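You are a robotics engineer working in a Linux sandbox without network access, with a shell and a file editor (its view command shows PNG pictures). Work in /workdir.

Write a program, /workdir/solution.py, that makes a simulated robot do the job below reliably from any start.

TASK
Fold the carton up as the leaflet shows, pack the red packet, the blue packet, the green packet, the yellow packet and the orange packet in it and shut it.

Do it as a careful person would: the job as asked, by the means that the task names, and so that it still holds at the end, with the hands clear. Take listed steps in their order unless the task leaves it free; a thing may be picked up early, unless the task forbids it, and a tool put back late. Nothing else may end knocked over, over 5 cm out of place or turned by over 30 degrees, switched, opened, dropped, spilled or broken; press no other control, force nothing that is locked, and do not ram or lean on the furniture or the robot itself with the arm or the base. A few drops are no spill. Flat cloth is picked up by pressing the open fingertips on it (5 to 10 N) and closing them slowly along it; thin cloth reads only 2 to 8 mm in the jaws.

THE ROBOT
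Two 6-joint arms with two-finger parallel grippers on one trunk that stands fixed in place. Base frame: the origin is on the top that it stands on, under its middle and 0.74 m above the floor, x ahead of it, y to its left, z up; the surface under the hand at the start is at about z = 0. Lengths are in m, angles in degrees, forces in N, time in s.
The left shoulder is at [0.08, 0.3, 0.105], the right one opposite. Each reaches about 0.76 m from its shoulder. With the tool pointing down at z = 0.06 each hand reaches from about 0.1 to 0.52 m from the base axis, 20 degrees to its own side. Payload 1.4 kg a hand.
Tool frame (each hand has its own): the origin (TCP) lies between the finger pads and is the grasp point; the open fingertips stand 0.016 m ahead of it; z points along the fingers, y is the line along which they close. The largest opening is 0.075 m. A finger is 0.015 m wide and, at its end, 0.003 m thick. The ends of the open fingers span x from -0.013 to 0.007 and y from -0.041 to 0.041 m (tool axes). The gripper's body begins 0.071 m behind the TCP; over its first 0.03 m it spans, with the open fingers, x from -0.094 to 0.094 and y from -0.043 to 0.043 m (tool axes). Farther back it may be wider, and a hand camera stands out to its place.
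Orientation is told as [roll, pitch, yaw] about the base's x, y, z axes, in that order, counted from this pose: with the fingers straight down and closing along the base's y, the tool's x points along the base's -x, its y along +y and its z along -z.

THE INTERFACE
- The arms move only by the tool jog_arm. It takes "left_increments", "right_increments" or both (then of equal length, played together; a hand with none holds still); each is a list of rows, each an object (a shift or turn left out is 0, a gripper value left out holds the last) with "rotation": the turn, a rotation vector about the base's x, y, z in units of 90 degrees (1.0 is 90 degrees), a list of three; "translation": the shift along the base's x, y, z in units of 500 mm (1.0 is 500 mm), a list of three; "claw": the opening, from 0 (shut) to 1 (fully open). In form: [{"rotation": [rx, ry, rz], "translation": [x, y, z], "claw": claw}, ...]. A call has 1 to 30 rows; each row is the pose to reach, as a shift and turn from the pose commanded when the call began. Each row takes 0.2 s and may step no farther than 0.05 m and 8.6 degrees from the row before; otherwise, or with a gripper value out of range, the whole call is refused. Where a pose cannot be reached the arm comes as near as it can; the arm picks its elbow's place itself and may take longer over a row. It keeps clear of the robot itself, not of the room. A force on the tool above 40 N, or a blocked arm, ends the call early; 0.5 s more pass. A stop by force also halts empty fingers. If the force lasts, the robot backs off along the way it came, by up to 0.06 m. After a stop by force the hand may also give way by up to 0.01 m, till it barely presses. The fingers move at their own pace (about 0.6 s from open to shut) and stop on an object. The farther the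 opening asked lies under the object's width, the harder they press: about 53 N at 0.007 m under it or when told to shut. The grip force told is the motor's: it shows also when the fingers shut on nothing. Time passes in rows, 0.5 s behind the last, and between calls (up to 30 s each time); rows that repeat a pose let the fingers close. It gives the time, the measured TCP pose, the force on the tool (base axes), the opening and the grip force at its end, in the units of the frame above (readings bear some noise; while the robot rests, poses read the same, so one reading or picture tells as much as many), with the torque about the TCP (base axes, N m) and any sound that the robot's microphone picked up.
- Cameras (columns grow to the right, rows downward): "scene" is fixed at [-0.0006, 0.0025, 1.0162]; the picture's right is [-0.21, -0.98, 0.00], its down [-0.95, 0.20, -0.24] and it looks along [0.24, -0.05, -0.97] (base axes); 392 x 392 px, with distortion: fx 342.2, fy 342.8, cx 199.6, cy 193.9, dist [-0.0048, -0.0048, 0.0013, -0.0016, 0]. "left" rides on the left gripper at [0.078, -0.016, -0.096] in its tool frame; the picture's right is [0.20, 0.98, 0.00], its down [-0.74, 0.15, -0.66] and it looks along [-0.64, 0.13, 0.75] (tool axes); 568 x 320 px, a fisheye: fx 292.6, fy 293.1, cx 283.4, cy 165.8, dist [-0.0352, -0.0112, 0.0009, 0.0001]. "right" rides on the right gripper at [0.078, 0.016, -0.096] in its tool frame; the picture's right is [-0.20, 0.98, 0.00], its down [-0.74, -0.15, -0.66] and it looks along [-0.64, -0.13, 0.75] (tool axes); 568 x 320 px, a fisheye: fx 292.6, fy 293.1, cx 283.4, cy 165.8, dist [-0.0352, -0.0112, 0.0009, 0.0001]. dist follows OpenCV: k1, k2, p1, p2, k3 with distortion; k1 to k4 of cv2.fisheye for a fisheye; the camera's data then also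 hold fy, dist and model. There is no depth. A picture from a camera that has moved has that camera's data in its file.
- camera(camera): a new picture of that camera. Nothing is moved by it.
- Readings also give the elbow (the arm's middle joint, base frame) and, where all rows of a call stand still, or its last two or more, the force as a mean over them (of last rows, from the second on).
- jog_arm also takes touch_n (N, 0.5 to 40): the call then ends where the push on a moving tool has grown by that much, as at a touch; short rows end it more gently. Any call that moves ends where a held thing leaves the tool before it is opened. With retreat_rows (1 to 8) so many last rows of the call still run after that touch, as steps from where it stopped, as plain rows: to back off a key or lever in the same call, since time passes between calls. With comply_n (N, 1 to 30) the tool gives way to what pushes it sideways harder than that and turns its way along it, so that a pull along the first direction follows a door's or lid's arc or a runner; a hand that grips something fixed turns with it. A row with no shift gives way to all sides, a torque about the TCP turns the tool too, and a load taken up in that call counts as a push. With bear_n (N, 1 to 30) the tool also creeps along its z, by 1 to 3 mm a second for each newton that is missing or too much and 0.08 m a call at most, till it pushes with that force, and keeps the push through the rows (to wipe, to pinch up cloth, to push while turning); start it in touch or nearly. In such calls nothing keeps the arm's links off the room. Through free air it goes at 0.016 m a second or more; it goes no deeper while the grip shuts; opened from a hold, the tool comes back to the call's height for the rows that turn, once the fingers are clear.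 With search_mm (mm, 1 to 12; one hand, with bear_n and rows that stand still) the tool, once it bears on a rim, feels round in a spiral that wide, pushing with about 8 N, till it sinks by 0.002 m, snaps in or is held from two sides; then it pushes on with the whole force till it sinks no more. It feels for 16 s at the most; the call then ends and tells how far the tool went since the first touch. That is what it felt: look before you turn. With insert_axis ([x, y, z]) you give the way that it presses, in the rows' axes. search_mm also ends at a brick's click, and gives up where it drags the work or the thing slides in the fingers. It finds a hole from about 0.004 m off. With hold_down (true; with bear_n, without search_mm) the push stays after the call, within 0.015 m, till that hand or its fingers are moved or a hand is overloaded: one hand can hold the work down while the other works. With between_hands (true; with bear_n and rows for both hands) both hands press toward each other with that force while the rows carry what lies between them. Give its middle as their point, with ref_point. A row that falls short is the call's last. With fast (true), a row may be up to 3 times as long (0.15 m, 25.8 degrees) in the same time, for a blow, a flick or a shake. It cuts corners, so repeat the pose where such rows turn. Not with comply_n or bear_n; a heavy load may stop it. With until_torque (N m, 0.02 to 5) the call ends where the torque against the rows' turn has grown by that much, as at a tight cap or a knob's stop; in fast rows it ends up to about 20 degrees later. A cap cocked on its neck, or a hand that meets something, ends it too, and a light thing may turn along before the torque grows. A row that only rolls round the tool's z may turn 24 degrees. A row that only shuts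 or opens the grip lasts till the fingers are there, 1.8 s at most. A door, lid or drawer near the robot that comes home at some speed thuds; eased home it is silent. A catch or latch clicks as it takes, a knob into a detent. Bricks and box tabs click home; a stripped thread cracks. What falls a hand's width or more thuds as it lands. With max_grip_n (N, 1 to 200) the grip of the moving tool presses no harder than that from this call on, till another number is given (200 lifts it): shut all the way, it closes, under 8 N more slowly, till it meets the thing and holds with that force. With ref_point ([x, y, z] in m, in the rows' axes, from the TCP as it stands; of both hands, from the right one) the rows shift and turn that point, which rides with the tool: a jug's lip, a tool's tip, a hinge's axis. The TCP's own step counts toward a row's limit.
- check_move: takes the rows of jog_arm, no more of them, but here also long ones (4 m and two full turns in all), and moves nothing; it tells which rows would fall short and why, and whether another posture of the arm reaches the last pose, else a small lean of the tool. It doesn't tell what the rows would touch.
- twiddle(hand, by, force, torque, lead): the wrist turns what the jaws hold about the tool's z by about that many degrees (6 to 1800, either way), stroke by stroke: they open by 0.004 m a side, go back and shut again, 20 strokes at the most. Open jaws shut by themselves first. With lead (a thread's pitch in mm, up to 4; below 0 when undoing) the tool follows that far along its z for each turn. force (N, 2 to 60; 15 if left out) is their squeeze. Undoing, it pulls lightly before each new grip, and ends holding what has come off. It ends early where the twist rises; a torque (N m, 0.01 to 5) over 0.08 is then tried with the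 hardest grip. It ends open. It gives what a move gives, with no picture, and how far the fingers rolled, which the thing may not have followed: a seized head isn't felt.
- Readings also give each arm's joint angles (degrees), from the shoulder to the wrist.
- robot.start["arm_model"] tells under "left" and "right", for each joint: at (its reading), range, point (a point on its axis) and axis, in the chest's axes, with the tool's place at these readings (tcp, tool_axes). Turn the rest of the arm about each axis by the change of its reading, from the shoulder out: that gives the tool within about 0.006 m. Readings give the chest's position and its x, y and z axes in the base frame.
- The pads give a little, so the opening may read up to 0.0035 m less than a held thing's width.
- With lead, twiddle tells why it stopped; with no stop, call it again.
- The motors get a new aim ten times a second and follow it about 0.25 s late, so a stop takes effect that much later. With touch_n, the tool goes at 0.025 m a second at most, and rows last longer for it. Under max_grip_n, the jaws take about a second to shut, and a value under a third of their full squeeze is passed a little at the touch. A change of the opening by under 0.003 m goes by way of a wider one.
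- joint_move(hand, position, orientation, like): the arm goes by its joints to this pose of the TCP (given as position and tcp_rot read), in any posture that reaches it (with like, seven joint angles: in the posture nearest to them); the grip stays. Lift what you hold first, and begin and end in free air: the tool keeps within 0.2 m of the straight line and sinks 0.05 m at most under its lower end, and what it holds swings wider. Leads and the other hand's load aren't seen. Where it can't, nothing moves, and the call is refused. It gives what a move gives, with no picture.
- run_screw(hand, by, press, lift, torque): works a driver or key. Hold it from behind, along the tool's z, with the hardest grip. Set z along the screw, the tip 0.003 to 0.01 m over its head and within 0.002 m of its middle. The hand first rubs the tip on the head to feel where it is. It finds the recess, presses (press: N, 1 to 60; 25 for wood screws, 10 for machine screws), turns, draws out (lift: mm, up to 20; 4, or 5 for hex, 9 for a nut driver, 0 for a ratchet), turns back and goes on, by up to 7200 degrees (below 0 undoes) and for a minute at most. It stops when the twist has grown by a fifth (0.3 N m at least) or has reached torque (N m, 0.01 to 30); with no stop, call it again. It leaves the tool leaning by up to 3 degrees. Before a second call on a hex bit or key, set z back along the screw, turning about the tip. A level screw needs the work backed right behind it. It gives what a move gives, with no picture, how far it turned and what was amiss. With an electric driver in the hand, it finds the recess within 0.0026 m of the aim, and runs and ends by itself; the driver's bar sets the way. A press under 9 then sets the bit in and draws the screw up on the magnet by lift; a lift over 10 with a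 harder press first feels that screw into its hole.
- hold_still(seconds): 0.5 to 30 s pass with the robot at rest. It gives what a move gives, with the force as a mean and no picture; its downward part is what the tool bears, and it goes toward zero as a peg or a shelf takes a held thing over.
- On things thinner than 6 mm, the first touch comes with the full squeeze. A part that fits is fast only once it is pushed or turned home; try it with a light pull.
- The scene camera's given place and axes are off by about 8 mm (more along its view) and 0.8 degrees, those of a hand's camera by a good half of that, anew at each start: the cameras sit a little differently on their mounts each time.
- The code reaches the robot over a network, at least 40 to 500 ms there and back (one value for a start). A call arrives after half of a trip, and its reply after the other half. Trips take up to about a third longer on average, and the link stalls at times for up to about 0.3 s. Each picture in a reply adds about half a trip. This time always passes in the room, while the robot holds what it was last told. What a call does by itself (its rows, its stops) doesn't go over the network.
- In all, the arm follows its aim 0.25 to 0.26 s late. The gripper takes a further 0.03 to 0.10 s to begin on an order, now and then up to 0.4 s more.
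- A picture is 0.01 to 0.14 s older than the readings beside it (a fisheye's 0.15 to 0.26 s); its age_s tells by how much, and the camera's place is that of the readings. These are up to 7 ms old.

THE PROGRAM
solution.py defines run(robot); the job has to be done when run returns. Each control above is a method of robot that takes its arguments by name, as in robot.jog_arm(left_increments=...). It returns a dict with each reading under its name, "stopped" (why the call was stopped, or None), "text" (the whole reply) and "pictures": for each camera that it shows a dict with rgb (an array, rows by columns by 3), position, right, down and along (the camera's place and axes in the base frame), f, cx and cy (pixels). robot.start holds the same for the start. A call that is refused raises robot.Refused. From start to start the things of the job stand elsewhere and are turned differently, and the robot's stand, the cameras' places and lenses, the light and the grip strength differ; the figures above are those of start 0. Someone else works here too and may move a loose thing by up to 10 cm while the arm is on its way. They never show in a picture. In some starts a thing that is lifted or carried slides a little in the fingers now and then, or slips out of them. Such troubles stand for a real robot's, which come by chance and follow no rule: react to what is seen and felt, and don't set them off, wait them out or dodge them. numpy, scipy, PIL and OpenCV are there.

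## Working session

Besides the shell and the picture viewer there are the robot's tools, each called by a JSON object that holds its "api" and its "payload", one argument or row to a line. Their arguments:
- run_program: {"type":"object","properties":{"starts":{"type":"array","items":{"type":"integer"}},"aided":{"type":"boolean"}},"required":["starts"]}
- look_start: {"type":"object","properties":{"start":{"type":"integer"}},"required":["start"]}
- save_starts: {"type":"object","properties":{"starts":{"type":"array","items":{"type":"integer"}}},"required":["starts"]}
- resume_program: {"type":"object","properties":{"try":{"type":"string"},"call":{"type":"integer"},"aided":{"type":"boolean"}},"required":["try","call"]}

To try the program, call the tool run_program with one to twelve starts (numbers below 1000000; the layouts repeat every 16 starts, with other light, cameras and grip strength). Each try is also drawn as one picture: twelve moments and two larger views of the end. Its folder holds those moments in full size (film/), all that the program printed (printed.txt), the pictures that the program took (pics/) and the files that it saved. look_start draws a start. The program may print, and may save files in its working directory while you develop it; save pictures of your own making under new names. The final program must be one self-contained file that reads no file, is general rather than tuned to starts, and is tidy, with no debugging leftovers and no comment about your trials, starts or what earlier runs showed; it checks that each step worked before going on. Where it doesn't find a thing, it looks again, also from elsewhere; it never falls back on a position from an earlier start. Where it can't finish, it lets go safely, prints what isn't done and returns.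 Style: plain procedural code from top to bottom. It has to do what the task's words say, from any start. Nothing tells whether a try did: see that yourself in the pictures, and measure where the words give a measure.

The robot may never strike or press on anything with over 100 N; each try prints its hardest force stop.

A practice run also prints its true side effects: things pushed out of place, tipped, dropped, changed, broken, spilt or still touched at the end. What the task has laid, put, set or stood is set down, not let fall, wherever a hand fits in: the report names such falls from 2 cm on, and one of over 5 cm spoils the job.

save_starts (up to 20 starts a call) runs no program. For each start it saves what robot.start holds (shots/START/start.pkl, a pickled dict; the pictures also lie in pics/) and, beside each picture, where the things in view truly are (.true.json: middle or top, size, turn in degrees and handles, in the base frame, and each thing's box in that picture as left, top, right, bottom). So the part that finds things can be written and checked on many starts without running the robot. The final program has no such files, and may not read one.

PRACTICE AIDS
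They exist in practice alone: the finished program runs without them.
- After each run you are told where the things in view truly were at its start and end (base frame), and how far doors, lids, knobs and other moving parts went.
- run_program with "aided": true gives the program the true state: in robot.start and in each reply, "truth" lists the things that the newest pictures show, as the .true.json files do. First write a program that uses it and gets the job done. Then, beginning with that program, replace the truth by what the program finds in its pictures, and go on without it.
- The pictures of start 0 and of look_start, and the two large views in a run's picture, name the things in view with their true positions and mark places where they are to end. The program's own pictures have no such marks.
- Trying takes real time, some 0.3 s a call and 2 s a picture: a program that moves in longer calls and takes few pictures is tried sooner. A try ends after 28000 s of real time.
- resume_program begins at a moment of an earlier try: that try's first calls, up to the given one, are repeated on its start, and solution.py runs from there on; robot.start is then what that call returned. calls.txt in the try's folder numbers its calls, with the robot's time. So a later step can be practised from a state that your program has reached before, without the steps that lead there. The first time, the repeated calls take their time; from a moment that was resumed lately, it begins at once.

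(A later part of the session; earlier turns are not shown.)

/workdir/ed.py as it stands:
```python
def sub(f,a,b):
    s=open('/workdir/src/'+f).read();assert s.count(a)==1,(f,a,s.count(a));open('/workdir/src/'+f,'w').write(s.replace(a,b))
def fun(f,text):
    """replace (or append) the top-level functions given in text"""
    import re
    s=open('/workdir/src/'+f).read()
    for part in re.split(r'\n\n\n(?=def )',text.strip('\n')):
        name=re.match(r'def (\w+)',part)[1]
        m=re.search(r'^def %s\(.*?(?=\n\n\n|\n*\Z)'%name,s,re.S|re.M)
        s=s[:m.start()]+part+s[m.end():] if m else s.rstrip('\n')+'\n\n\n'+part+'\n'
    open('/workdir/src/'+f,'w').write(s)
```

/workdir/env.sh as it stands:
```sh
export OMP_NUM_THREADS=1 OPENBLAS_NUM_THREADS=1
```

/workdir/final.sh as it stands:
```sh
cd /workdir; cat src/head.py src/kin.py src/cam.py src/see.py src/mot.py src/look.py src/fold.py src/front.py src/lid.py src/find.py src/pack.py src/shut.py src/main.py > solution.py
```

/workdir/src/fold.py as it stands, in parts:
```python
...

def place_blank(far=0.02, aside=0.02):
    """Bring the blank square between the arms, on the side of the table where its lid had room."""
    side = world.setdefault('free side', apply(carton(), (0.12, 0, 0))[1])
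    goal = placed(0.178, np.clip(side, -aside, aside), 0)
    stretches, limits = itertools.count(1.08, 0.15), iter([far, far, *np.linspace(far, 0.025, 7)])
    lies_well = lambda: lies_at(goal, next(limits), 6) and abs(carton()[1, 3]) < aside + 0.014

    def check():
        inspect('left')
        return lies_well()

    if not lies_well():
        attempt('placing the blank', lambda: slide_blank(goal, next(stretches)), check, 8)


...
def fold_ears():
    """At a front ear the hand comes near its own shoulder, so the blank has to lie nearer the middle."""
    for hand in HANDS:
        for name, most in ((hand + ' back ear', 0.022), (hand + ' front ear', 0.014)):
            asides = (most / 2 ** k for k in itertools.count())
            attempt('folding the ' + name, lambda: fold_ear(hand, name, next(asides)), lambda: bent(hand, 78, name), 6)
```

View /workdir/v/m.png

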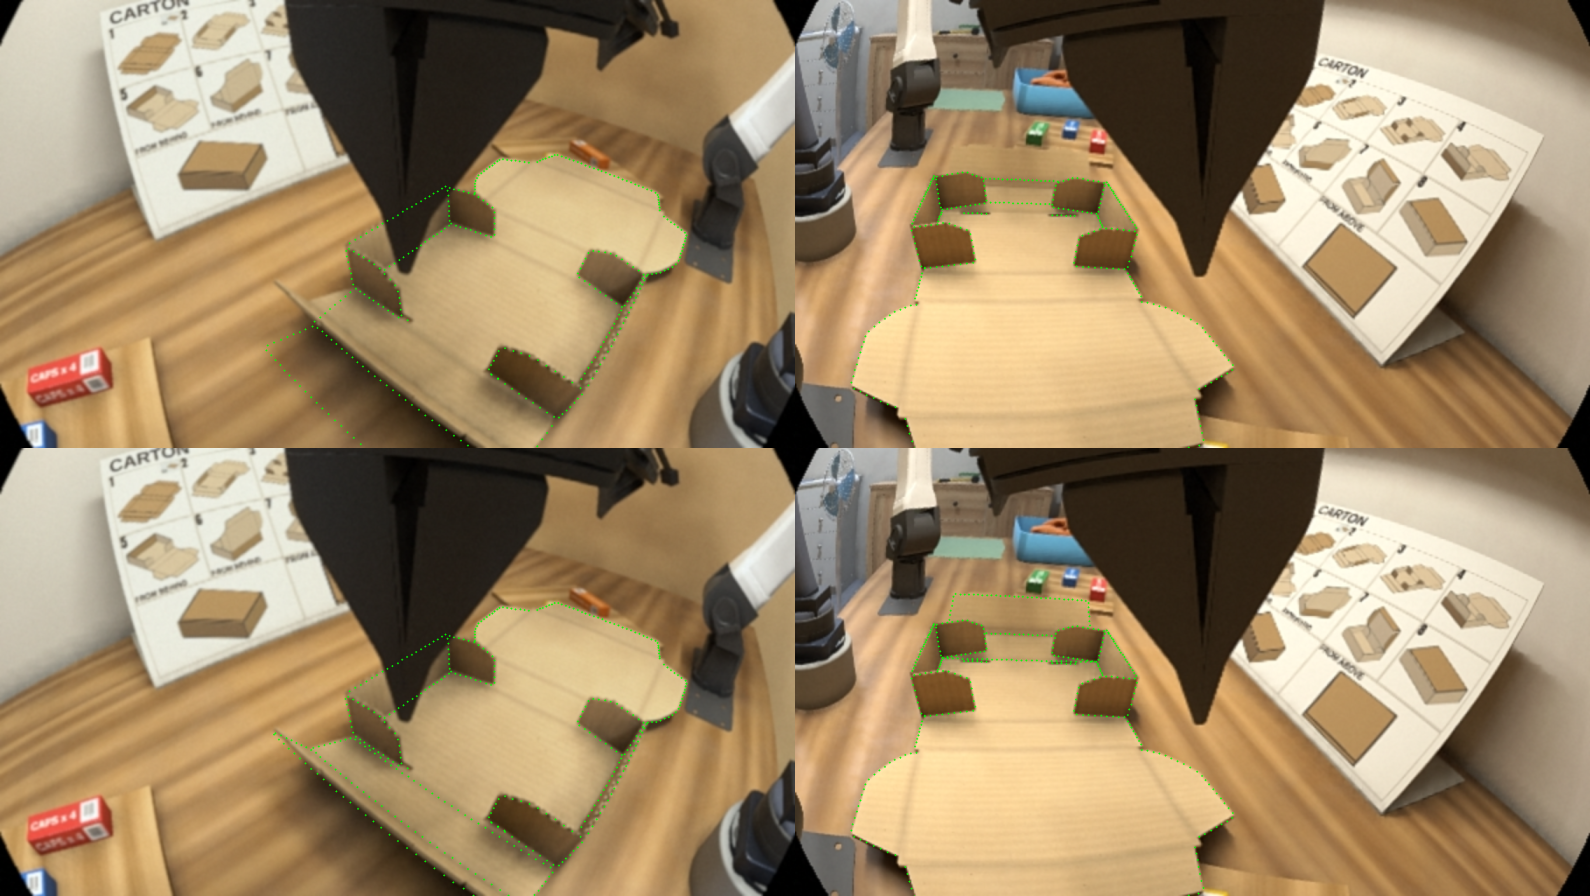

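```bash
cd /workdir && . ./env.sh && python3 - <<'E'
from ed import *
sub('fold.py','def place_blank(far=0.02, aside=0.02):','def place_blank(far=0.02, aside=0.027):')
sub('fold.py',"((hand + ' back ear', 0.022), (hand + ' front ear', 0.014))","((hand + ' back ear', 0.027), (hand + ' front ear', 0.014))")
E
sh final.sh
grep -H LOOK runs/07[2-9]*/notes.txt runs/08*/notes.txt | grep -E '\([+-](1[2-9]|[2-9][0-9])\)' | cut -c6-170; echo; grep -H -A7 "PRINT [rflt]" runs/07[2-9]*/notes.txt runs/08*/notes.txt | grep LOOK | cut -c6-170; grep -H LOOK runs/06*/notes.txt runs/07[2-9]*/notes.txt runs/08*/notes.txt | grep -E ' ([LR]W=[0-6]?[0-9]\(|T=-?[0-9]\(|P=[0-3]?[0-9]\()' | cut -c6-170
```

```text
072_start103/notes.txt:358 LOOK l 0.50 268,21,-83 err -4,-1,0 B=87 L=75(-21) P=66(-18) 7s
072_start105/notes.txt:369 LOOK l 0.56 265,14,-84 err -5,-1,1 B=85 L=79(-17) P=68(-16) 9s
072_start105/notes.txt:375 LOOK l 0.51 262,14,-84 err -8,-1,1 L=69(-26) P=69(-15) 2s
077_start209/notes.txt:365 LOOK l 0.54 272,24,-85 err 2,-3,1 L=55(+11) P=61(-12) 1s
078_start209/notes.txt:374 LOOK l 0.59 277,39,-84 err 3,-1,0 B=86(-1) L=69(-27) P=57(-27) LW=87(-6) 5s
088_start2019/notes.txt:135 LOOK l 0.71 235,-11,-92 err -8,2,1 F=-9(-29) T=29(-9) I=-4(-5) 4s

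072_start100/notes.txt-46 LOOK l 0.77 184,-35,-1 err 2,0,0 LS=0(-3) LF=0(+0) LB=0(+0) 4s
072_start106/notes.txt-43 LOOK l 0.76 177,17,1 err -3,-2,0 LS=0(-1) LF=0(+0) LB=0(+0) 4s
072_start114/notes.txt-46 LOOK l 0.73 181,-37,2 err 5,3,0 LS=0(+0) LF=0(+0) LB=0(+0) 4s
072_start114/notes.txt-58 LOOK l 0.75 182,-39,2 err 6,2,0 LS=0(-2) LF=0(+0) LB=0(+0) 4s
074_start211/notes.txt-82 LOOK l 0.72 174,15,4 err 0,1,0 LS=57(+0) LF=0(+0) LB=0(+0) 5s
083_start503/notes.txt-81 LOOK r 0.63 180,-34,3 err -4,1,-1 RS=0(+0) RF=0(+0) RB=0(+0) 5s
083_start503/notes.txt-89 LOOK r 0.66 181,-34,3 err -3,0,-1 RS=0(+0) RF=0(+0) RB=0(+0) 4s
083_start507/notes.txt-74 LOOK r 0.64 181,-34,1 err -2,1,0 RS=0(+0) RF=0(+0) RB=0(+0) 3s
083_start507/notes.txt-84 LOOK r 0.68 182,-33,2 err -2,1,1 RS=0(-3) RF=0(+0) RB=0(+0) 3s
086_start2009/notes.txt-99 LOOK l 0.72 171,35,-5 err -3,-4,1 LS=81(-5) LB=13(+0) 3s
086_start2009/notes.txt-125 LOOK l 0.72 174,38,-5 err -1,-1,1 LF=56(+0) 3s
086_start2009/notes.txt-143 LOOK l 0.71 174,37,-5 err -2,-2,1 LF=56(+0) 2s
086_start2009/notes.txt-161 LOOK l 0.71 175,37,-5 err -1,-1,1 LF=57(+1) 2s
086_start2009/notes.txt-179 LOOK l 0.70 175,37,-5 err -2,-1,1 LF=57(+1) 2s
088_start2007/notes.txt-55 LOOK l 0.74 177,-39,4 err -4,1,-1 LS=0(+0) LF=0(+0) LB=0(+0) 4s
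088_start2007/notes.txt-66 LOOK l 0.76 179,-42,4 err -3,1,-1 LS=0(-1) LF=0(+0) LB=0(+0) 5s
088_start2007/notes.txt-71 LOOK l 0.76 180,-26,1 err -3,1,-1 1s
088_start2009/notes.txt-102 LOOK l 0.71 172,31,-4 err -4,-4,1 LB=14(-1) 3s
088_start2009/notes.txt-107 LOOK l 0.72 181,19,-1 err -3,-1,0 1s
088_start2019/notes.txt-143 LOOK l 0.67 235,-14,-92 err -7,2,1 F=22(+2) T=36(-2) I=-4(-6) 9s
061_start1/notes.txt:175 LOOK l 0.66 270,21,-109 err -2,-4,0 P=0(+6) RW=92 2s
061_start1/notes.txt:185 LOOK l 0.64 271,20,-107 err -2,-5,1 P=0(+8) LW=87(-4) 3s
061_start10/notes.txt:212 LOOK l 0.65 270,19,-108 err -2,-4,0 P=0(+6) RW=91 2s
061_start10/notes.txt:222 LOOK l 0.64 272,19,-107 err -2,-5,0 P=0(+7) LW=90(+0) 2s
061_start12/notes.txt:267 LOOK l 0.72 269,14,-107 err -6,-2,1 P=0(+7) LW=87(-2) 3s
061_start2/notes.txt:203 LOOK l 0.65 271,23,-107 err 5,3,1 P=0(+7) LW=80(-11) 3s
061_start3/notes.txt:178 LOOK l 0.68 270,19,-108 err -6,0,0 P=0(+5) RW=90 2s
061_start3/notes.txt:188 LOOK l 0.68 271,19,-107 err -6,0,0 P=0(+7) LW=88(-3) 3s
061_start7/notes.txt:179 LOOK l 0.69 269,23,-108 err -3,-2,0 P=0(+8) RW=92 2s
061_start7/notes.txt:189 LOOK l 0.68 273,22,-107 err -3,-3,0 P=0(+8) LW=89(-2) 3s
061_start8/notes.txt:175 LOOK l 0.70 269,19,-108 err 0,-5,0 P=0(+4) RW=91 2s
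061_start8/notes.txt:185 LOOK l 0.71 270,19,-107 err 0,-5,0 P=0(+6) LW=89(-2) 3s
061_start9/notes.txt:185 LOOK l 0.67 269,23,-108 err -1,-5,0 P=0(+7) RW=91 2s
061_start9/notes.txt:195 LOOK l 0.67 272,25,-107 err -2,-5,0 P=0(+8) LW=88(-3) 2s
062_start16/notes.txt:183 LOOK l 0.74 270,18,-107 err -3,-4,1 P=0(+6) LW=88(-3) 3s
062_start20/notes.txt:193 LOOK l 0.68 269,21,-108 err 0,-2,0 P=0(+5) RW=91 2s
062_start20/notes.txt:203 LOOK l 0.68 272,21,-107 err 1,-3,0 P=0(+7) LW=88(-3) 3s
062_start21/notes.txt:183 LOOK l 0.70 270,20,-108 err 8,-1,0 P=0(+7) RW=91 2s
062_start21/notes.txt:193 LOOK l 0.73 271,21,-107 err 7,0,1 P=0(+8) LW=98(+7) 3s
062_start22/notes.txt:170 LOOK l 0.72 271,22,-108 err 1,-6,0 P=0(+7) RW=92 2s
062_start22/notes.txt:180 LOOK l 0.68 274,23,-107 err 1,-7,0 P=0(+6) LW=87(-3) 3s
062_start27/notes.txt:180 LOOK l 0.66 270,19,-108 err -3,-3,0 P=0(+5) RW=91 2s
062_start27/notes.txt:190 LOOK l 0.65 271,18,-107 err -3,-3,0 P=0(+7) LW=87(-3) 3s
062_start30/notes.txt:165 LOOK l 0.72 269,20,-108 err 14,-2,0 P=0(+8) RW=91 2s
062_start30/notes.txt:175 LOOK l 0.74 271,21,-107 err 12,-2,0 P=0(+8) LW=87(-3) 4s
062_start30/notes.txt:198 LOOK l 0.72 309,-6,-116 err 11,-3,0 B=40 P=14(-10) 33s
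062_start30/notes.txt:206 LOOK l 0.73 272,21,-108 err 12,-3,0 B=39 P=16(-8) 4s
062_start31/notes.txt:172 LOOK l 0.68 270,21,-108 err 1,-3,0 P=0(+8) RW=92 2s
062_start31/notes.txt:182 LOOK l 0.68 272,21,-107 err 0,-4,0 P=0(+8) LW=88(-3) 3s
063_start20/notes.txt:179 LOOK l 0.68 269,20,-108 err 0,-3,0 P=0(+5) RW=90 2s
063_start20/notes.txt:189 LOOK l 0.68 271,21,-107 err 0,-3,0 P=0(+7) LW=87(-4) 3s
063_start22/notes.txt:175 LOOK l 0.72 270,21,-108 err 1,-6,0 P=0(+6) RW=92 2s
063_start22/notes.txt:185 LOOK l 0.72 273,22,-107 err 1,-7,0 P=0(+6) LW=87(-3) 3s
063_start27/notes.txt:180 LOOK l 0.66 269,20,-108 err -3,-2,0 P=0(+7) RW=92 2s
063_start27/notes.txt:190 LOOK l 0.66 271,20,-107 err -3,-3,0 P=0(+7) LW=88(-2) 3s
063_start29/notes.txt:191 LOOK l 0.73 270,22,-107 err 3,-4,0 P=0(+7) LW=87(-4) 3s
063_start30/notes.txt:173 LOOK l 0.72 271,20,-108 err 13,-2,0 P=0(+5) RW=90 2s
063_start30/notes.txt:183 LOOK l 0.73 272,21,-107 err 12,-3,0 P=0(+8) LW=87(-4) 3s
063_start34/notes.txt:188 LOOK l 0.61 271,23,-108 err 4,0,0 P=0(+8) LW=87(-5) 2s
063_start35/notes.txt:175 LOOK l 0.71 268,20,-108 err -7,0,0 P=0(+8) RW=92 2s
063_start35/notes.txt:185 LOOK l 0.70 271,19,-108 err -8,0,0 P=0(+8) LW=88(-3) 3s
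063_start44/notes.txt:225 LOOK l 0.69 269,18,-108 err -2,-7,0 P=1(+9) RW=91 2s
063_start44/notes.txt:235 LOOK l 0.70 271,18,-107 err -2,-6,0 P=1(+9) LW=88(-1) 3s
064_start34/notes.txt:181 LOOK l 0.64 256,23,-104 err 7,0,0 P=0(+6) LW=79(-10) 3s
064_start34/notes.txt:191 LOOK l 0.63 268,20,-108 err 7,-1,0 P=0(+5) LW=79(-10) RW=91 2s
068_start34/notes.txt:180 LOOK l 0.64 261,12,-97 err 5,1,0 LW=0(-1) 1s
068_start34/notes.txt:193 LOOK l 0.61 271,22,-107 err 5,0,-1 P=0(+5) LW=88(-6) 3s
068_start34/notes.txt:197 LOOK l 0.63 271,19,-108 err 3,-2,-1 P=0(+5) 1s
068_start34/notes.txt:206 LOOK l 0.62 269,19,-108 err 5,-1,0 P=0(+7) LW=88(-6) RW=94 2s
068_start34/notes.txt:210 LOOK l 0.63 270,19,-108 err 5,-3,0 P=0(+7) 1s
068_start34/notes.txt:218 LOOK l 0.62 270,22,-108 err 5,0,0 T=81(+4) P=0(+7) LW=89(-6) RW=95 2s
068_start34/notes.txt:222 LOOK l 0.63 271,20,-108 err 5,-4,0 P=0(+7) 1s
072_start100/notes.txt:188 LOOK l 0.72 271,19,-106 err 2,-1,0 P=0(+8) LW=98(+4) 2s
072_start100/notes.txt:192 LOOK l 0.72 271,18,-107 err 2,-3,-1 P=0(+7) 1s
072_start100/notes.txt:201 LOOK l 0.73 273,20,-107 err 5,-1,1 P=0(+8) RW=94 2s
072_start100/notes.txt:205 LOOK l 0.71 263,18,-87 err 3,-1,-1 P=0(+8) 1s
072_start101/notes.txt:183 LOOK l 0.65 270,22,-107 err 6,0,0 P=0(+7) LW=87(-7) 2s
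072_start101/notes.txt:187 LOOK l 0.62 271,21,-108 err 4,-3,-1 P=0(+7) 1s
072_start101/notes.txt:196 LOOK l 0.66 271,23,-108 err 7,0,0 P=0(+7) LW=90(-5) RW=94 2s
072_start101/notes.txt:200 LOOK l 0.60 265,18,-87 err 7,-2,-1 P=0(+7) 1s
072_start102/notes.txt:185 LOOK l 0.68 273,19,-107 err 0,-6,-1 P=1(+6) LW=87(-6) 3s
072_start102/notes.txt:189 LOOK l 0.70 273,20,-107 err 0,-7,-1 P=1(+6) 1s
072_start102/notes.txt:198 LOOK l 0.69 273,21,-108 err 1,-5,-1 L=-4(-4) P=0(+9) LW=89(-5) RW=94 2s
072_start102/notes.txt:202 LOOK l 0.65 265,21,-87 err 3,-9,-1 P=0(+9) 1s
072_start103/notes.txt:179 LOOK l 0.64 272,21,-107 err -3,-2,-1 P=0(+6) LW=90(-4) 2s
072_start103/notes.txt:183 LOOK l 0.66 271,20,-107 err -5,-6,-1 P=0(+6) 1s
072_start103/notes.txt:192 LOOK l 0.61 272,22,-107 err -2,-3,0 P=0(+8) RW=95 2s
072_start103/notes.txt:196 LOOK l 0.66 263,19,-86 err -2,-5,-1 P=0(+8) 1s
072_start104/notes.txt:179 LOOK l 0.68 272,21,-107 err -2,-6,0 P=0(+7) LW=90(-4) 2s
072_start104/notes.txt:183 LOOK l 0.69 271,20,-108 err -3,-8,-1 P=0(+7) 1s
072_start104/notes.txt:192 LOOK l 0.70 270,21,-108 err -2,-5,0 P=0(+7) RW=94 2s
072_start104/notes.txt:196 LOOK l 0.65 264,19,-86 err -1,-6,-1 P=0(+7) 1s
072_start105/notes.txt:187 LOOK l 0.61 271,19,-107 err -3,-3,0 P=1(+7) LW=88(-6) 3s
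072_start105/notes.txt:191 LOOK l 0.67 270,19,-108 err -5,-5,-1 P=0(+7) 1s
072_start105/notes.txt:200 LOOK l 0.63 271,21,-108 err -2,-3,0 L=-4(-5) P=0(+7) LW=88(-6) RW=95 2s
072_start105/notes.txt:204 LOOK l 0.64 264,18,-87 err -3,-4,-1 P=0(+7) 1s
072_start106/notes.txt:180 LOOK l 0.70 271,21,-107 err -3,-4,-1 P=0(+6) LW=90(-3) 2s
072_start106/notes.txt:184 LOOK l 0.70 270,20,-107 err -5,-6,-1 P=0(+6) 1s
072_start106/notes.txt:193 LOOK l 0.71 271,20,-108 err -2,-4,-1 P=0(+8) RW=95 2s
072_start106/notes.txt:197 LOOK l 0.72 265,20,-86 err -3,-5,-1 P=0(+7) 1s
072_start107/notes.txt:182 LOOK l 0.66 272,21,-107 err -4,-1,0 P=1(+7) LW=88(-5) 2s
072_start107/notes.txt:186 LOOK l 0.66 270,20,-107 err -7,-3,0 P=1(+7) 1s
072_start107/notes.txt:195 LOOK l 0.67 271,21,-108 err -4,-1,0 L=-4(-4) P=1(+7) LW=89(-5) RW=94 1s
072_start107/notes.txt:199 LOOK l 0.66 266,19,-87 err -3,-3,-1 P=0(+7) 1s
072_start108/notes.txt:166 LOOK l 0.61 273,18,-107 err -4,-4,0 P=0(+6) LW=91(-3) 1s
072_start108/notes.txt:170 LOOK l 0.64 271,19,-107 err -5,-4,0 P=0(+5) 1s
072_start108/notes.txt:179 LOOK l 0.61 272,19,-108 err -4,-4,0 P=0(+8) RW=95 2s
072_start108/notes.txt:183 LOOK l 0.64 262,20,-87 err -3,-4,0 P=0(+8) 1s
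072_start109/notes.txt:173 LOOK l 0.72 272,20,-107 err 3,-6,-1 P=0(+6) LW=91(-3) 2s
072_start109/notes.txt:177 LOOK l 0.73 271,19,-107 err 1,-8,-1 P=0(+6) 1s
072_start109/notes.txt:186 LOOK l 0.72 272,22,-107 err 3,-6,0 P=0(+8) RW=94 2s
072_start109/notes.txt:190 LOOK l 0.72 264,19,-86 err 2,-7,-1 P=0(+8) 1s
072_start110/notes.txt:168 LOOK l 0.66 271,19,-107 err 13,0,0 P=0(+8) LW=88(-6) 3s
072_start110/notes.txt:172 LOOK l 0.66 270,18,-107 err 11,-2,0 P=0(+8) 1s
072_start114/notes.txt:199 LOOK l 0.69 273,22,-106 err 5,1,0 P=0(+5) LW=86(-8) 2s
072_start114/notes.txt:203 LOOK l 0.69 272,20,-107 err 3,-2,0 P=0(+5) 1s
072_start114/notes.txt:212 LOOK l 0.69 271,22,-108 err 6,1,0 P=0(+8) RW=95 2s
072_start114/notes.txt:216 LOOK l 0.71 263,20,-87 err 5,-1,-1 P=0(+8) 1s
074_start209/notes.txt:170 LOOK l 0.68 271,20,-107 err 1,-5,0 P=0(+8) LW=90(-4) 2s
074_start209/notes.txt:174 LOOK l 0.71 270,20,-107 err 0,-4,0 P=0(+8) 1s
074_start209/notes.txt:183 LOOK l 0.69 270,19,-108 err 2,-5,0 P=0(+8) RW=95 2s
074_start209/notes.txt:187 LOOK l 0.71 263,18,-87 err 2,-4,-1 P=0(+8) 1s
079_start211/notes.txt:172 LOOK l 0.70 275,21,-106 err -2,2,0 P=0(+7) LW=90(-4) 2s
079_start211/notes.txt:176 LOOK l 0.69 270,19,-107 err -5,-2,-1 P=0(+7) 1s
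079_start211/notes.txt:185 LOOK l 0.70 270,21,-107 err -4,0,0 P=0(+8) RW=94 2s
079_start211/notes.txt:189 LOOK l 0.68 264,21,-87 err -2,-1,0 P=0(+8) 1s
079_start304/notes.txt:178 LOOK l 0.64 273,22,-107 err 1,-2,0 P=0(+5) LW=90(-4) 2s
079_start304/notes.txt:182 LOOK l 0.70 269,21,-107 err -3,-5,0 P=0(+5) 1s
079_start304/notes.txt:191 LOOK l 0.66 269,22,-107 err -2,-4,1 P=0(+7) RW=95 2s
079_start304/notes.txt:195 LOOK l 0.64 263,19,-86 err -2,-5,0 P=0(+7) 1s
079_start305/notes.txt:173 LOOK l 0.68 273,22,-107 err 1,0,0 P=0(+9) LW=89(-5) 2s
079_start305/notes.txt:177 LOOK l 0.69 270,21,-107 err -3,-5,0 P=0(+9) 1s
079_start305/notes.txt:186 LOOK l 0.70 269,21,-108 err -1,-3,0 P=0(+9) LW=90(-4) RW=95 2s
079_start305/notes.txt:190 LOOK l 0.66 265,20,-88 err -1,-3,-1 P=0(+8) 1s
079_start306/notes.txt:184 LOOK l 0.65 274,22,-106 err 8,3,0 P=0(+4) LW=92(-2) 2s
079_start306/notes.txt:188 LOOK l 0.64 268,20,-107 err 3,-1,0 P=0(+4) 1s
079_start306/notes.txt:197 LOOK l 0.66 269,21,-108 err 7,1,0 P=0(+7) RW=95 2s
079_start306/notes.txt:201 LOOK l 0.65 266,21,-87 err 6,-1,-1 P=0(+7) 1s
079_start307/notes.txt:169 LOOK l 0.71 276,21,-107 err -5,3,0 P=0(+7) LW=91(-3) 2s
079_start307/notes.txt:173 LOOK l 0.72 268,20,-107 err -9,-1,0 P=0(+7) 1s
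079_start307/notes.txt:182 LOOK l 0.69 268,21,-108 err -7,0,0 P=0(+9) RW=95 2s
079_start307/notes.txt:186 LOOK l 0.71 263,20,-87 err -6,0,0 P=0(+8) 1s
079_start308/notes.txt:180 LOOK l 0.62 276,21,-107 err 1,0,0 P=0(+7) LW=90(-4) 2s
079_start308/notes.txt:184 LOOK l 0.66 269,20,-107 err -4,-5,-1 P=0(+7) 1s
079_start308/notes.txt:193 LOOK l 0.63 269,22,-107 err -2,-2,1 T=81(+4) P=0(+8) RW=94 2s
079_start308/notes.txt:197 LOOK l 0.64 265,18,-87 err -1,-4,-1 T=81(+5) I=100(-4) P=0(+8) 1s
079_start310/notes.txt:187 LOOK l 0.68 276,22,-107 err 9,-5,0 P=0(+5) LW=89(-4) 3s
079_start310/notes.txt:191 LOOK l 0.70 269,21,-108 err 5,-9,-1 P=0(+5) 1s
079_start310/notes.txt:200 LOOK l 0.70 269,23,-108 err 7,-7,0 P=0(+8) RW=95 2s
079_start310/notes.txt:204 LOOK l 0.68 265,20,-87 err 8,-9,-1 P=0(+8) 1s
079_start314/notes.txt:182 LOOK l 0.67 275,23,-107 err 1,-1,-1 T=81(-5) I=100(+7) P=0(+8) LW=89(-5) 2s
079_start314/notes.txt:186 LOOK l 0.68 269,20,-108 err -4,-6,-2 T=81(-5) I=100(+5) P=0(+8) 1s
079_start314/notes.txt:195 LOOK l 0.68 270,22,-108 err -1,-3,-1 T=81(-5) I=100(+7) P=0(+8) LW=89(-5) RW=94 2s
079_start314/notes.txt:199 LOOK l 0.66 265,19,-86 err -1,-4,-1 T=81(-5) I=100(+6) P=0(+8) 1s
079_start315/notes.txt:178 LOOK l 0.70 274,22,-107 err 0,0,-1 P=0(+6) LW=92(-2) 1s
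079_start315/notes.txt:182 LOOK l 0.72 271,21,-107 err -5,-4,-1 P=0(+7) 1s
079_start315/notes.txt:191 LOOK l 0.70 270,22,-107 err -3,-2,0 P=0(+6) RW=95 2s
079_start315/notes.txt:195 LOOK l 0.68 264,17,-86 err -3,-3,-1 P=0(+6) 1s
079_start316/notes.txt:173 LOOK l 0.71 274,22,-107 err -1,0,0 P=0(+6) LW=93(-1) 3s
079_start316/notes.txt:177 LOOK l 0.72 271,21,-107 err -5,-4,0 P=0(+6) 1s
079_start316/notes.txt:186 LOOK l 0.74 271,21,-108 err -3,-3,0 P=0(+8) RW=94 1s
079_start316/notes.txt:190 LOOK l 0.70 263,20,-87 err -3,-3,0 P=0(+8) 1s
079_start318/notes.txt:185 LOOK l 0.69 275,23,-107 err 14,-1,0 P=0(+8) LW=90(-5) 2s
079_start318/notes.txt:189 LOOK l 0.67 271,22,-107 err 9,-6,-1 P=0(+8) 1s
079_start318/notes.txt:198 LOOK l 0.69 271,24,-107 err 11,-2,0 P=0(+8) RW=95 2s
079_start319/notes.txt:177 LOOK l 0.68 274,22,-107 err 3,-1,-1 P=0(+9) LW=90(-5) 2s
079_start319/notes.txt:181 LOOK l 0.71 270,21,-107 err -2,-4,-1 P=0(+9) 1s
079_start319/notes.txt:190 LOOK l 0.71 268,21,-108 err 1,-3,0 P=0(+8) RW=94 2s
081_start400/notes.txt:171 LOOK l 0.64 273,22,-107 err 1,1,0 P=0(+8) LW=90(-4) 2s
081_start400/notes.txt:175 LOOK l 0.65 270,20,-107 err -4,-4,-1 P=0(+8) 1s
081_start400/notes.txt:184 LOOK l 0.68 271,22,-107 err -1,-2,1 P=0(+8) RW=94 2s
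081_start400/notes.txt:188 LOOK l 0.63 266,18,-87 err -1,-3,-1 P=0(+8) 1s
081_start401/notes.txt:176 LOOK l 0.67 275,21,-107 err 1,-1,0 T=85(+5) P=0(+9) LW=91(-3) 2s
081_start401/notes.txt:180 LOOK l 0.69 270,20,-107 err -2,-6,0 T=86(+5) I=95(-5) P=0(+9) 1s
081_start401/notes.txt:189 LOOK l 0.70 269,21,-108 err -2,-5,0 T=86(+6) P=0(+9) RW=95 2s
081_start401/notes.txt:193 LOOK l 0.69 264,19,-86 err -1,-5,0 T=86(+6) I=95(-5) P=0(+9) 1s
081_start402/notes.txt:179 LOOK l 0.70 274,22,-107 err 8,3,0 P=0(+7) LW=89(-5) 2s
081_start402/notes.txt:183 LOOK l 0.70 271,21,-107 err 3,-2,-1 P=0(+7) 1s
081_start402/notes.txt:192 LOOK l 0.74 269,21,-107 err 5,1,1 P=0(+8) RW=95 2s
081_start403/notes.txt:174 LOOK l 0.63 276,21,-107 err -4,3,0 T=86(+4) P=0(+7) LW=89(-4) 2s
081_start403/notes.txt:178 LOOK l 0.66 269,19,-108 err -8,-1,-1 T=86(+4) P=0(+7) 1s
081_start403/notes.txt:187 LOOK l 0.64 268,21,-108 err -8,0,0 T=86(+5) P=0(+8) LW=89(-4) RW=94 2s
081_start403/notes.txt:191 LOOK l 0.65 263,21,-87 err -7,0,-1 T=86(+5) P=0(+8) 1s
081_start405/notes.txt:180 LOOK l 0.70 275,22,-107 err 9,1,0 P=0(+6) LW=89(-5) 2s
081_start405/notes.txt:184 LOOK l 0.72 271,22,-107 err 4,-4,0 P=0(+6) 1s
081_start405/notes.txt:193 LOOK l 0.72 271,24,-108 err 7,-2,0 P=0(+6) RW=94 2s
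081_start405/notes.txt:197 LOOK l 0.69 266,22,-87 err 7,-3,-1 P=0(+6) 1s
081_start407/notes.txt:181 LOOK l 0.59 275,23,-107 err 0,-1,-1 P=0(+5) LW=92(-1) 2s
081_start407/notes.txt:185 LOOK l 0.64 270,21,-107 err -5,-6,-1 P=0(+5) 1s
081_start407/notes.txt:194 LOOK l 0.64 270,23,-108 err -3,-2,-1 P=0(+7) RW=94 2s
081_start407/notes.txt:198 LOOK l 0.62 265,21,-87 err -2,-4,-1 P=0(+7) 1s
081_start408/notes.txt:178 LOOK l 0.68 275,23,-107 err 2,-2,0 T=85(+6) I=95(-5) P=0(+7) LW=89(-5) 3s
081_start408/notes.txt:182 LOOK l 0.66 271,22,-107 err -3,-7,-1 T=86(+6) I=95(-6) P=0(+7) 1s
081_start408/notes.txt:191 LOOK l 0.68 270,22,-108 err 0,-5,0 T=86(+6) I=95(-4) P=0(+8) RW=94 2s
081_start408/notes.txt:195 LOOK l 0.66 263,19,-87 err 0,-6,-1 T=86(+6) I=95(-5) P=0(+8) 1s
081_start409/notes.txt:180 LOOK l 0.66 273,22,-107 err -2,-1,0 T=85(+4) P=0(+7) LW=91(-4) 2s
081_start409/notes.txt:184 LOOK l 0.71 271,21,-107 err -5,-6,0 T=86(+4) I=95(-4) P=0(+7) 1s
081_start409/notes.txt:193 LOOK l 0.68 272,22,-108 err -3,-5,0 T=86(+5) P=0(+7) RW=95 2s
081_start409/notes.txt:197 LOOK l 0.68 263,19,-87 err -4,-5,-1 T=86(+5) I=95(-4) P=0(+7) 1s
081_start411/notes.txt:184 LOOK l 0.66 275,23,-107 err -1,1,0 T=85(+4) P=0(+8) LW=92(-2) 2s
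081_start411/notes.txt:188 LOOK l 0.66 271,22,-107 err -6,-5,-1 T=86(+4) I=95(-4) P=0(+8) 1s
081_start411/notes.txt:197 LOOK l 0.70 270,22,-108 err -3,-2,-1 T=86(+5) P=0(+8) RW=94 2s
081_start411/notes.txt:201 LOOK l 0.68 264,19,-88 err -3,-4,-2 T=86(+4) I=95(-4) P=0(+8) 1s
081_start412/notes.txt:172 LOOK l 0.66 275,22,-107 err -3,1,0 T=86(+5) P=1(+9) LW=92(-3) 2s
081_start412/notes.txt:176 LOOK l 0.68 270,20,-107 err -8,-5,0 T=86(+5) I=95(-4) P=1(+8) 1s
081_start412/notes.txt:185 LOOK l 0.67 271,21,-107 err -6,-3,0 T=86(+5) L=-4(-5) P=0(+8) RW=94 2s
081_start412/notes.txt:189 LOOK l 0.69 265,18,-86 err -5,-3,0 T=86(+5) P=0(+8) 1s
081_start413/notes.txt:180 LOOK l 0.61 275,23,-107 err 6,-3,0 P=0(+8) LW=91(-3) 2s
081_start413/notes.txt:184 LOOK l 0.67 271,22,-107 err 0,-8,-1 P=0(+8) 1s
081_start415/notes.txt:183 LOOK l 0.59 277,21,-106 err 4,-3,0 P=0(+7) LW=90(-4) 2s
081_start415/notes.txt:187 LOOK l 0.66 269,19,-107 err -1,-6,-1 P=0(+7) 1s
081_start415/notes.txt:196 LOOK l 0.64 270,22,-108 err 2,-3,-1 P=0(+8) LW=89(-5) RW=95 2s
081_start415/notes.txt:200 LOOK l 0.63 264,20,-87 err 2,-5,-2 P=0(+8) 1s
088_start2007/notes.txt:209 LOOK l 0.64 274,24,-107 err 0,1,-1 P=0(+9) LW=90(-4) 2s
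088_start2007/notes.txt:213 LOOK l 0.64 270,22,-107 err -5,-5,-1 P=0(+8) 1s
088_start2007/notes.txt:222 LOOK l 0.65 271,23,-107 err -2,-2,0 P=0(+8) RW=94 2s
088_start2007/notes.txt:226 LOOK l 0.64 266,21,-86 err -2,-4,0 P=0(+8) 1s
088_start2009/notes.txt:198 LOOK l 0.62 273,21,-107 err -1,-1,0 P=0(+8) LW=90(-5) 2s
088_start2009/notes.txt:202 LOOK l 0.66 271,20,-107 err -5,-6,-1 P=0(+8) 1s
088_start2009/notes.txt:211 LOOK l 0.68 271,21,-107 err -3,-4,1 L=-4(-5) P=0(+8) LW=89(-5) RW=94 2s
088_start2009/notes.txt:215 LOOK l 0.68 264,19,-87 err -2,-4,0 P=0(+8) 1s
088_start2019/notes.txt:181 LOOK l 0.65 275,22,-107 err -6,3,0 P=0(+7) LW=91(-3) 2s
088_start2019/notes.txt:185 LOOK l 0.66 271,21,-108 err -10,-1,-1 P=0(+7) 1s
088_start2019/notes.txt:194 LOOK l 0.66 271,22,-108 err -7,0,0 P=0(+7) RW=94 2s
088_start2019/notes.txt:198 LOOK l 0.66 263,20,-87 err -8,-1,-1 P=0(+7) 1s
088_start604/notes.txt:169 LOOK l 0.64 274,26,-107 err -2,1,0 P=0(+8) LW=91(-3) 2s
088_start604/notes.txt:173 LOOK l 0.65 270,21,-108 err -6,-5,0 P=0(+8) 1s
088_start604/notes.txt:182 LOOK l 0.66 269,23,-108 err -5,-3,0 P=0(+9) RW=95 2s
088_start604/notes.txt:186 LOOK l 0.67 263,19,-87 err -4,-3,0 P=0(+9) 1s
```

```bash
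cd /workdir && ls && wc -l src/*.py solution.py && cat final.sh mk.sh
```

```text
__pycache__
br.sh
br2.sh
cnt.sh
d.sh
dev.py
ed.py
env.sh
final.sh
kin0.py
last.sh
local.py
mk.sh
mont.py
n.sh
notes.txt
old
pics
runs
shots
sim.py
solution.py
src
start0
t.py
t1.py
t10.py
t11.py
t12.py
t13.py
t14.py
t15.py
t16.py
t2.py
t20.py
t21.py
t22.py
t23.py
t24.py
t25.py
t26.py
t27.py
t28.py
t3.py
t30.py
t31.py
t32.py
t4.py
t40.py
t41.py
t42.py
t43.py
t44.py
t45.py
t46.py
t47.py
t5.py
t50.py
t51.py
t52.py
t53.py
t54.py
t55.py
t6.py
t60.py
t61.py
t62.py
t63.py
t64.py
t65.py
t66.py
t7.py
t70.py
t71.py
t72.py
t73.py
t74.py
t75.py
t76.py
t8.py
t80.py
t81.py
t82.py
t83.py
t84.py
t9.py
tr.py
tr2.py
v
    27 src/cam.py
    46 src/dev0.py
    74 src/dev1.py
     0 src/e0.py
     1 src/e0x.py
    22 src/e1.py
     7 src/e10.py
     9 src/e11.py
     5 src/e12.py
     8 src/e13.py
    11 src/e14.py
     8 src/e15.py
     6 src/e16.py
     7 src/e17.py
     3 src/e18.py
    19 src/e2.py
    14 src/e20.py
     2 src/e21.py
    19 src/e22.py
    20 src/e23.py
     2 src/e24.py
     2 src/e25.py
     8 src/e26.py
     2 src/e27.py
     3 src/e28.py
     6 src/e29.py
    21 src/e3.py
     5 src/e30.py
     3 src/e31.py
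     6 src/e32.py
    17 src/e33.py
    14 src/e34.py
    16 src/e35.py
    23 src/e36.py
    26 src/e4.py
    22 src/e5.py
    32 src/e6.py
    26 src/e7.py
    22 src/e8.py
    15 src/e9.py
    65 src/find.py
   150 src/fold.py
   152 src/front.py
     5 src/head.py
    98 src/kin.py
   106 src/lid.py
   156 src/look.py
    32 src/main.py
   261 src/mot.py
     1 src/off0.py
   163 src/pack.py
   315 src/see.py
   129 src/shut.py
  1659 solution.py
  3871 total
cd /workdir; cat src/head.py src/kin.py src/cam.py src/see.py src/mot.py src/look.py src/fold.py src/front.py src/lid.py src/find.py src/pack.py src/shut.py src/main.py > solution.py
cd /workdir; cat src/kin.py src/cam.py src/see.py src/mot.py src/look.py src/fold.py src/front.py src/lid.py src/find.py src/pack.py src/shut.py src/main.py src/dev1.py src/$1.py > solution.py
[ -n "$2" ] && python3 -c "
import pickle,base64;S=pickle.load(open('runs/$2/states.pkl','rb'));print('RESUME=',($3,base64.b64encode(S[min($3,max(S))])))" >> solution.py
true
```

```bash
cd /workdir && cat src/look.py
```

```text
# ---------------------------------------------------------------- looking at the carton
# Fingertip x, y, z, lean, pitch and yaw of a hand whose camera sees the middle of the table.
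OVERVIEWS = [(203, 95, 124, 0, -4, -75), (340, 130, 114, 0, 0, -100), (190, 120, 120, 5, -8, -35)]
FAR_VIEWS = [(200, 140, 155, -3, -17, -60), (310, 120, 135, 0, -22, -110), (230, 105, 130, 0, -22, -85)]
CLOSE_VIEWS = [(320, 100, 75, 25, -5, -45), (250, 50, 70, 55, -5, 0),
               (170, 70, 75, 25, -22, -8), (187, 96, 65, -8, -10, -13)]


def carton():
    return box_frame(known['mean'])


def bend(name):
    return known['mean'][BENDS[CREASES.index(name)]]


def expect(name, angle, spread=6.0):
    suppose([BENDS[CREASES.index(name)]], angle, spread)
    known['creep'][CREASES.index(name)] = min(2, 0.6 * spread)


def expect_at(box, spread=8.0):
    suppose(PLACE, (*box[:2, 3] * 1000, heading(box)), (spread, spread, spread / 2))


def take_view(hand):
    picture = world['robot'].camera(camera=hand)['pictures'][hand]
    return prepare(hand, picture, *({name: arms[name][key] for name in HANDS} for key in ('read', 'width')))


def share_found(fit, names=tuple(PANELS)):
    chosen = np.isin(fit['names'], names)
    return fit['hits'][chosen].sum() / (fit['worth'][chosen].sum() + 1)


def best_fit(views, index, choices, spreads, fitter=fit_carton):
    """The best of the fits that start from each of these beliefs."""
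    fits = []
    for choice in choices:
        before = {key: value.copy() for key, value in known.items()}
        suppose(index, choice, spreads)
        fits.append(fitter(views))
        known.update(before)
    return max(fits, key=lambda fit: fit['score'])


def fit_shapes(views, shapes):
    if not shapes:
        return fit_carton(views)
    index = BENDS[[CREASES.index(name) for name in shapes]]
    fit = best_fit(views, index, zip(*shapes.values()), 8)
    suppose(index, fit['mean'][index], 5)
    return fit


def look(hands, doubts=(), shapes=None, touched=True):
    """Bring the beliefs in line with new pictures, and tell whether they fit.

    All angles are tried for the creases in doubt; shapes gives sets of angles to try for a chain of creases.
    """
    views = [take_view(hand) for hand in hands]
    loose = np.r_[PLACE, BENDS, ARM[hands[0]][12:15]]
    drift = np.r_[5, 5, 2, known['creep']] * (1 if touched else 0.05)
    known['spread'][loose, loose] += np.r_[drift, [0.4] * 3] ** 2
    fit = fit_shapes(views, shapes)
    if share_found(fit) < 0.42:
        around = [(x, y, 0) for x in range(-90, 91, 45) for y in range(-90, 91, 45)]
        fit = best_fit(views, PLACE, known['mean'][PLACE] + around, (18, 18, 9))
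        if share_found(fit) < 0.36:
            return False
        suppose(PLACE, fit['mean'][PLACE], (4, 4, 2))
        fit = fit_shapes(views, shapes)
    for name in doubts:
        index = BENDS[CREASES.index(name)]
        angle = likeliest_angle(views, fit['mean'], index, -40 if 'ear' in name else 0)
        if abs(angle - fit['mean'][index]) > 4:
            rival = best_fit(views, [index], [angle], 4)
            if rival['score'] > fit['score'] + 1:
                fit = rival
                suppose([index], fit['mean'][index], 4)
    believe(fit)
    return True


def go_look(hand, place, claw=0, site=ROOM):
    """Bring a hand's camera to a place and park the other hand. Tells whether they got there."""
    try:
        move(**{hand: pose(spot(site, hand, *place), claw, pace=0.04), other(hand): parked(other(hand))})
    except Trouble as trouble:
        print('Going to look:', trouble)
        let_go()
        return False
    return True


def inspect(hand, doubts=(), shapes=None, first=0):
    viewers, places = ((hand, other(hand)), OVERVIEWS) if carton()[1, 0] > -0.7 else (['left'], FAR_VIEWS)
    for viewer, place in 2 * list(itertools.product(viewers, places[first:] + places[:first])):
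        if go_look(viewer, place) and look([viewer, other(viewer)], doubts, shapes):
            return
    raise Unfinished('the carton is not to be seen')


def learn_mount(hand, views):
    index, spreads = MOUNT[hand][:3], MOUNT_SPREAD[:3]
    fit = views and best_fit(views, index, itertools.product((-7, 7), repeat=3), spreads, fit_fingers)
    if not fit or share_found(fit, ['finger']) < 0.5:
        raise Unfinished(f'the {hand} camera does not show its fingers')
    suppose(index, fit['mean'][index], spreads)
    believe(fit_fingers(views))


def find_carton():
    """Find the flat blank, and learn from it and from the fingers how the cameras and the joints truly lie."""
    found = False
    for hand in HANDS:
        views = [take_view(hand) for place in OVERVIEWS if go_look(hand, place, 1)]
        learn_mount(hand, views)
        for view in views:
            view['free'] = unmasked(view)
            fit = fit_carton([view]) if found else None
            if not found or share_found(fit) < 0.5:
                fit = best_fit([view], PLACE, blank_places(view), (15, 15, 4))
            if share_found(fit) > 0.5:
                believe(fit)
                found = True
    if not found:
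        raise Unfinished('the blank is not to be seen')


def calibrate():
    for hand in HANDS:
        for place in CLOSE_VIEWS:
            go_look(hand, place)
            look([hand], touched=False)


def attempt(what, step, check, tries=4):
    """Do a step, and again as long as its check tells that it has not worked."""
    for _ in range(tries):
        try:
            step()
        except Trouble as trouble:
            print(f'{what}: {trouble}')
            let_go()
        if check():
            return
    raise Unfinished(what + ' did not work')


def bent(hand, least, name, *doubts, first=0):
    """Look, and tell whether this crease stands at this angle at least."""
    inspect(hand, sorted((name, *doubts), key=CREASES.index), first=first)
    return bend(name) >= least
```

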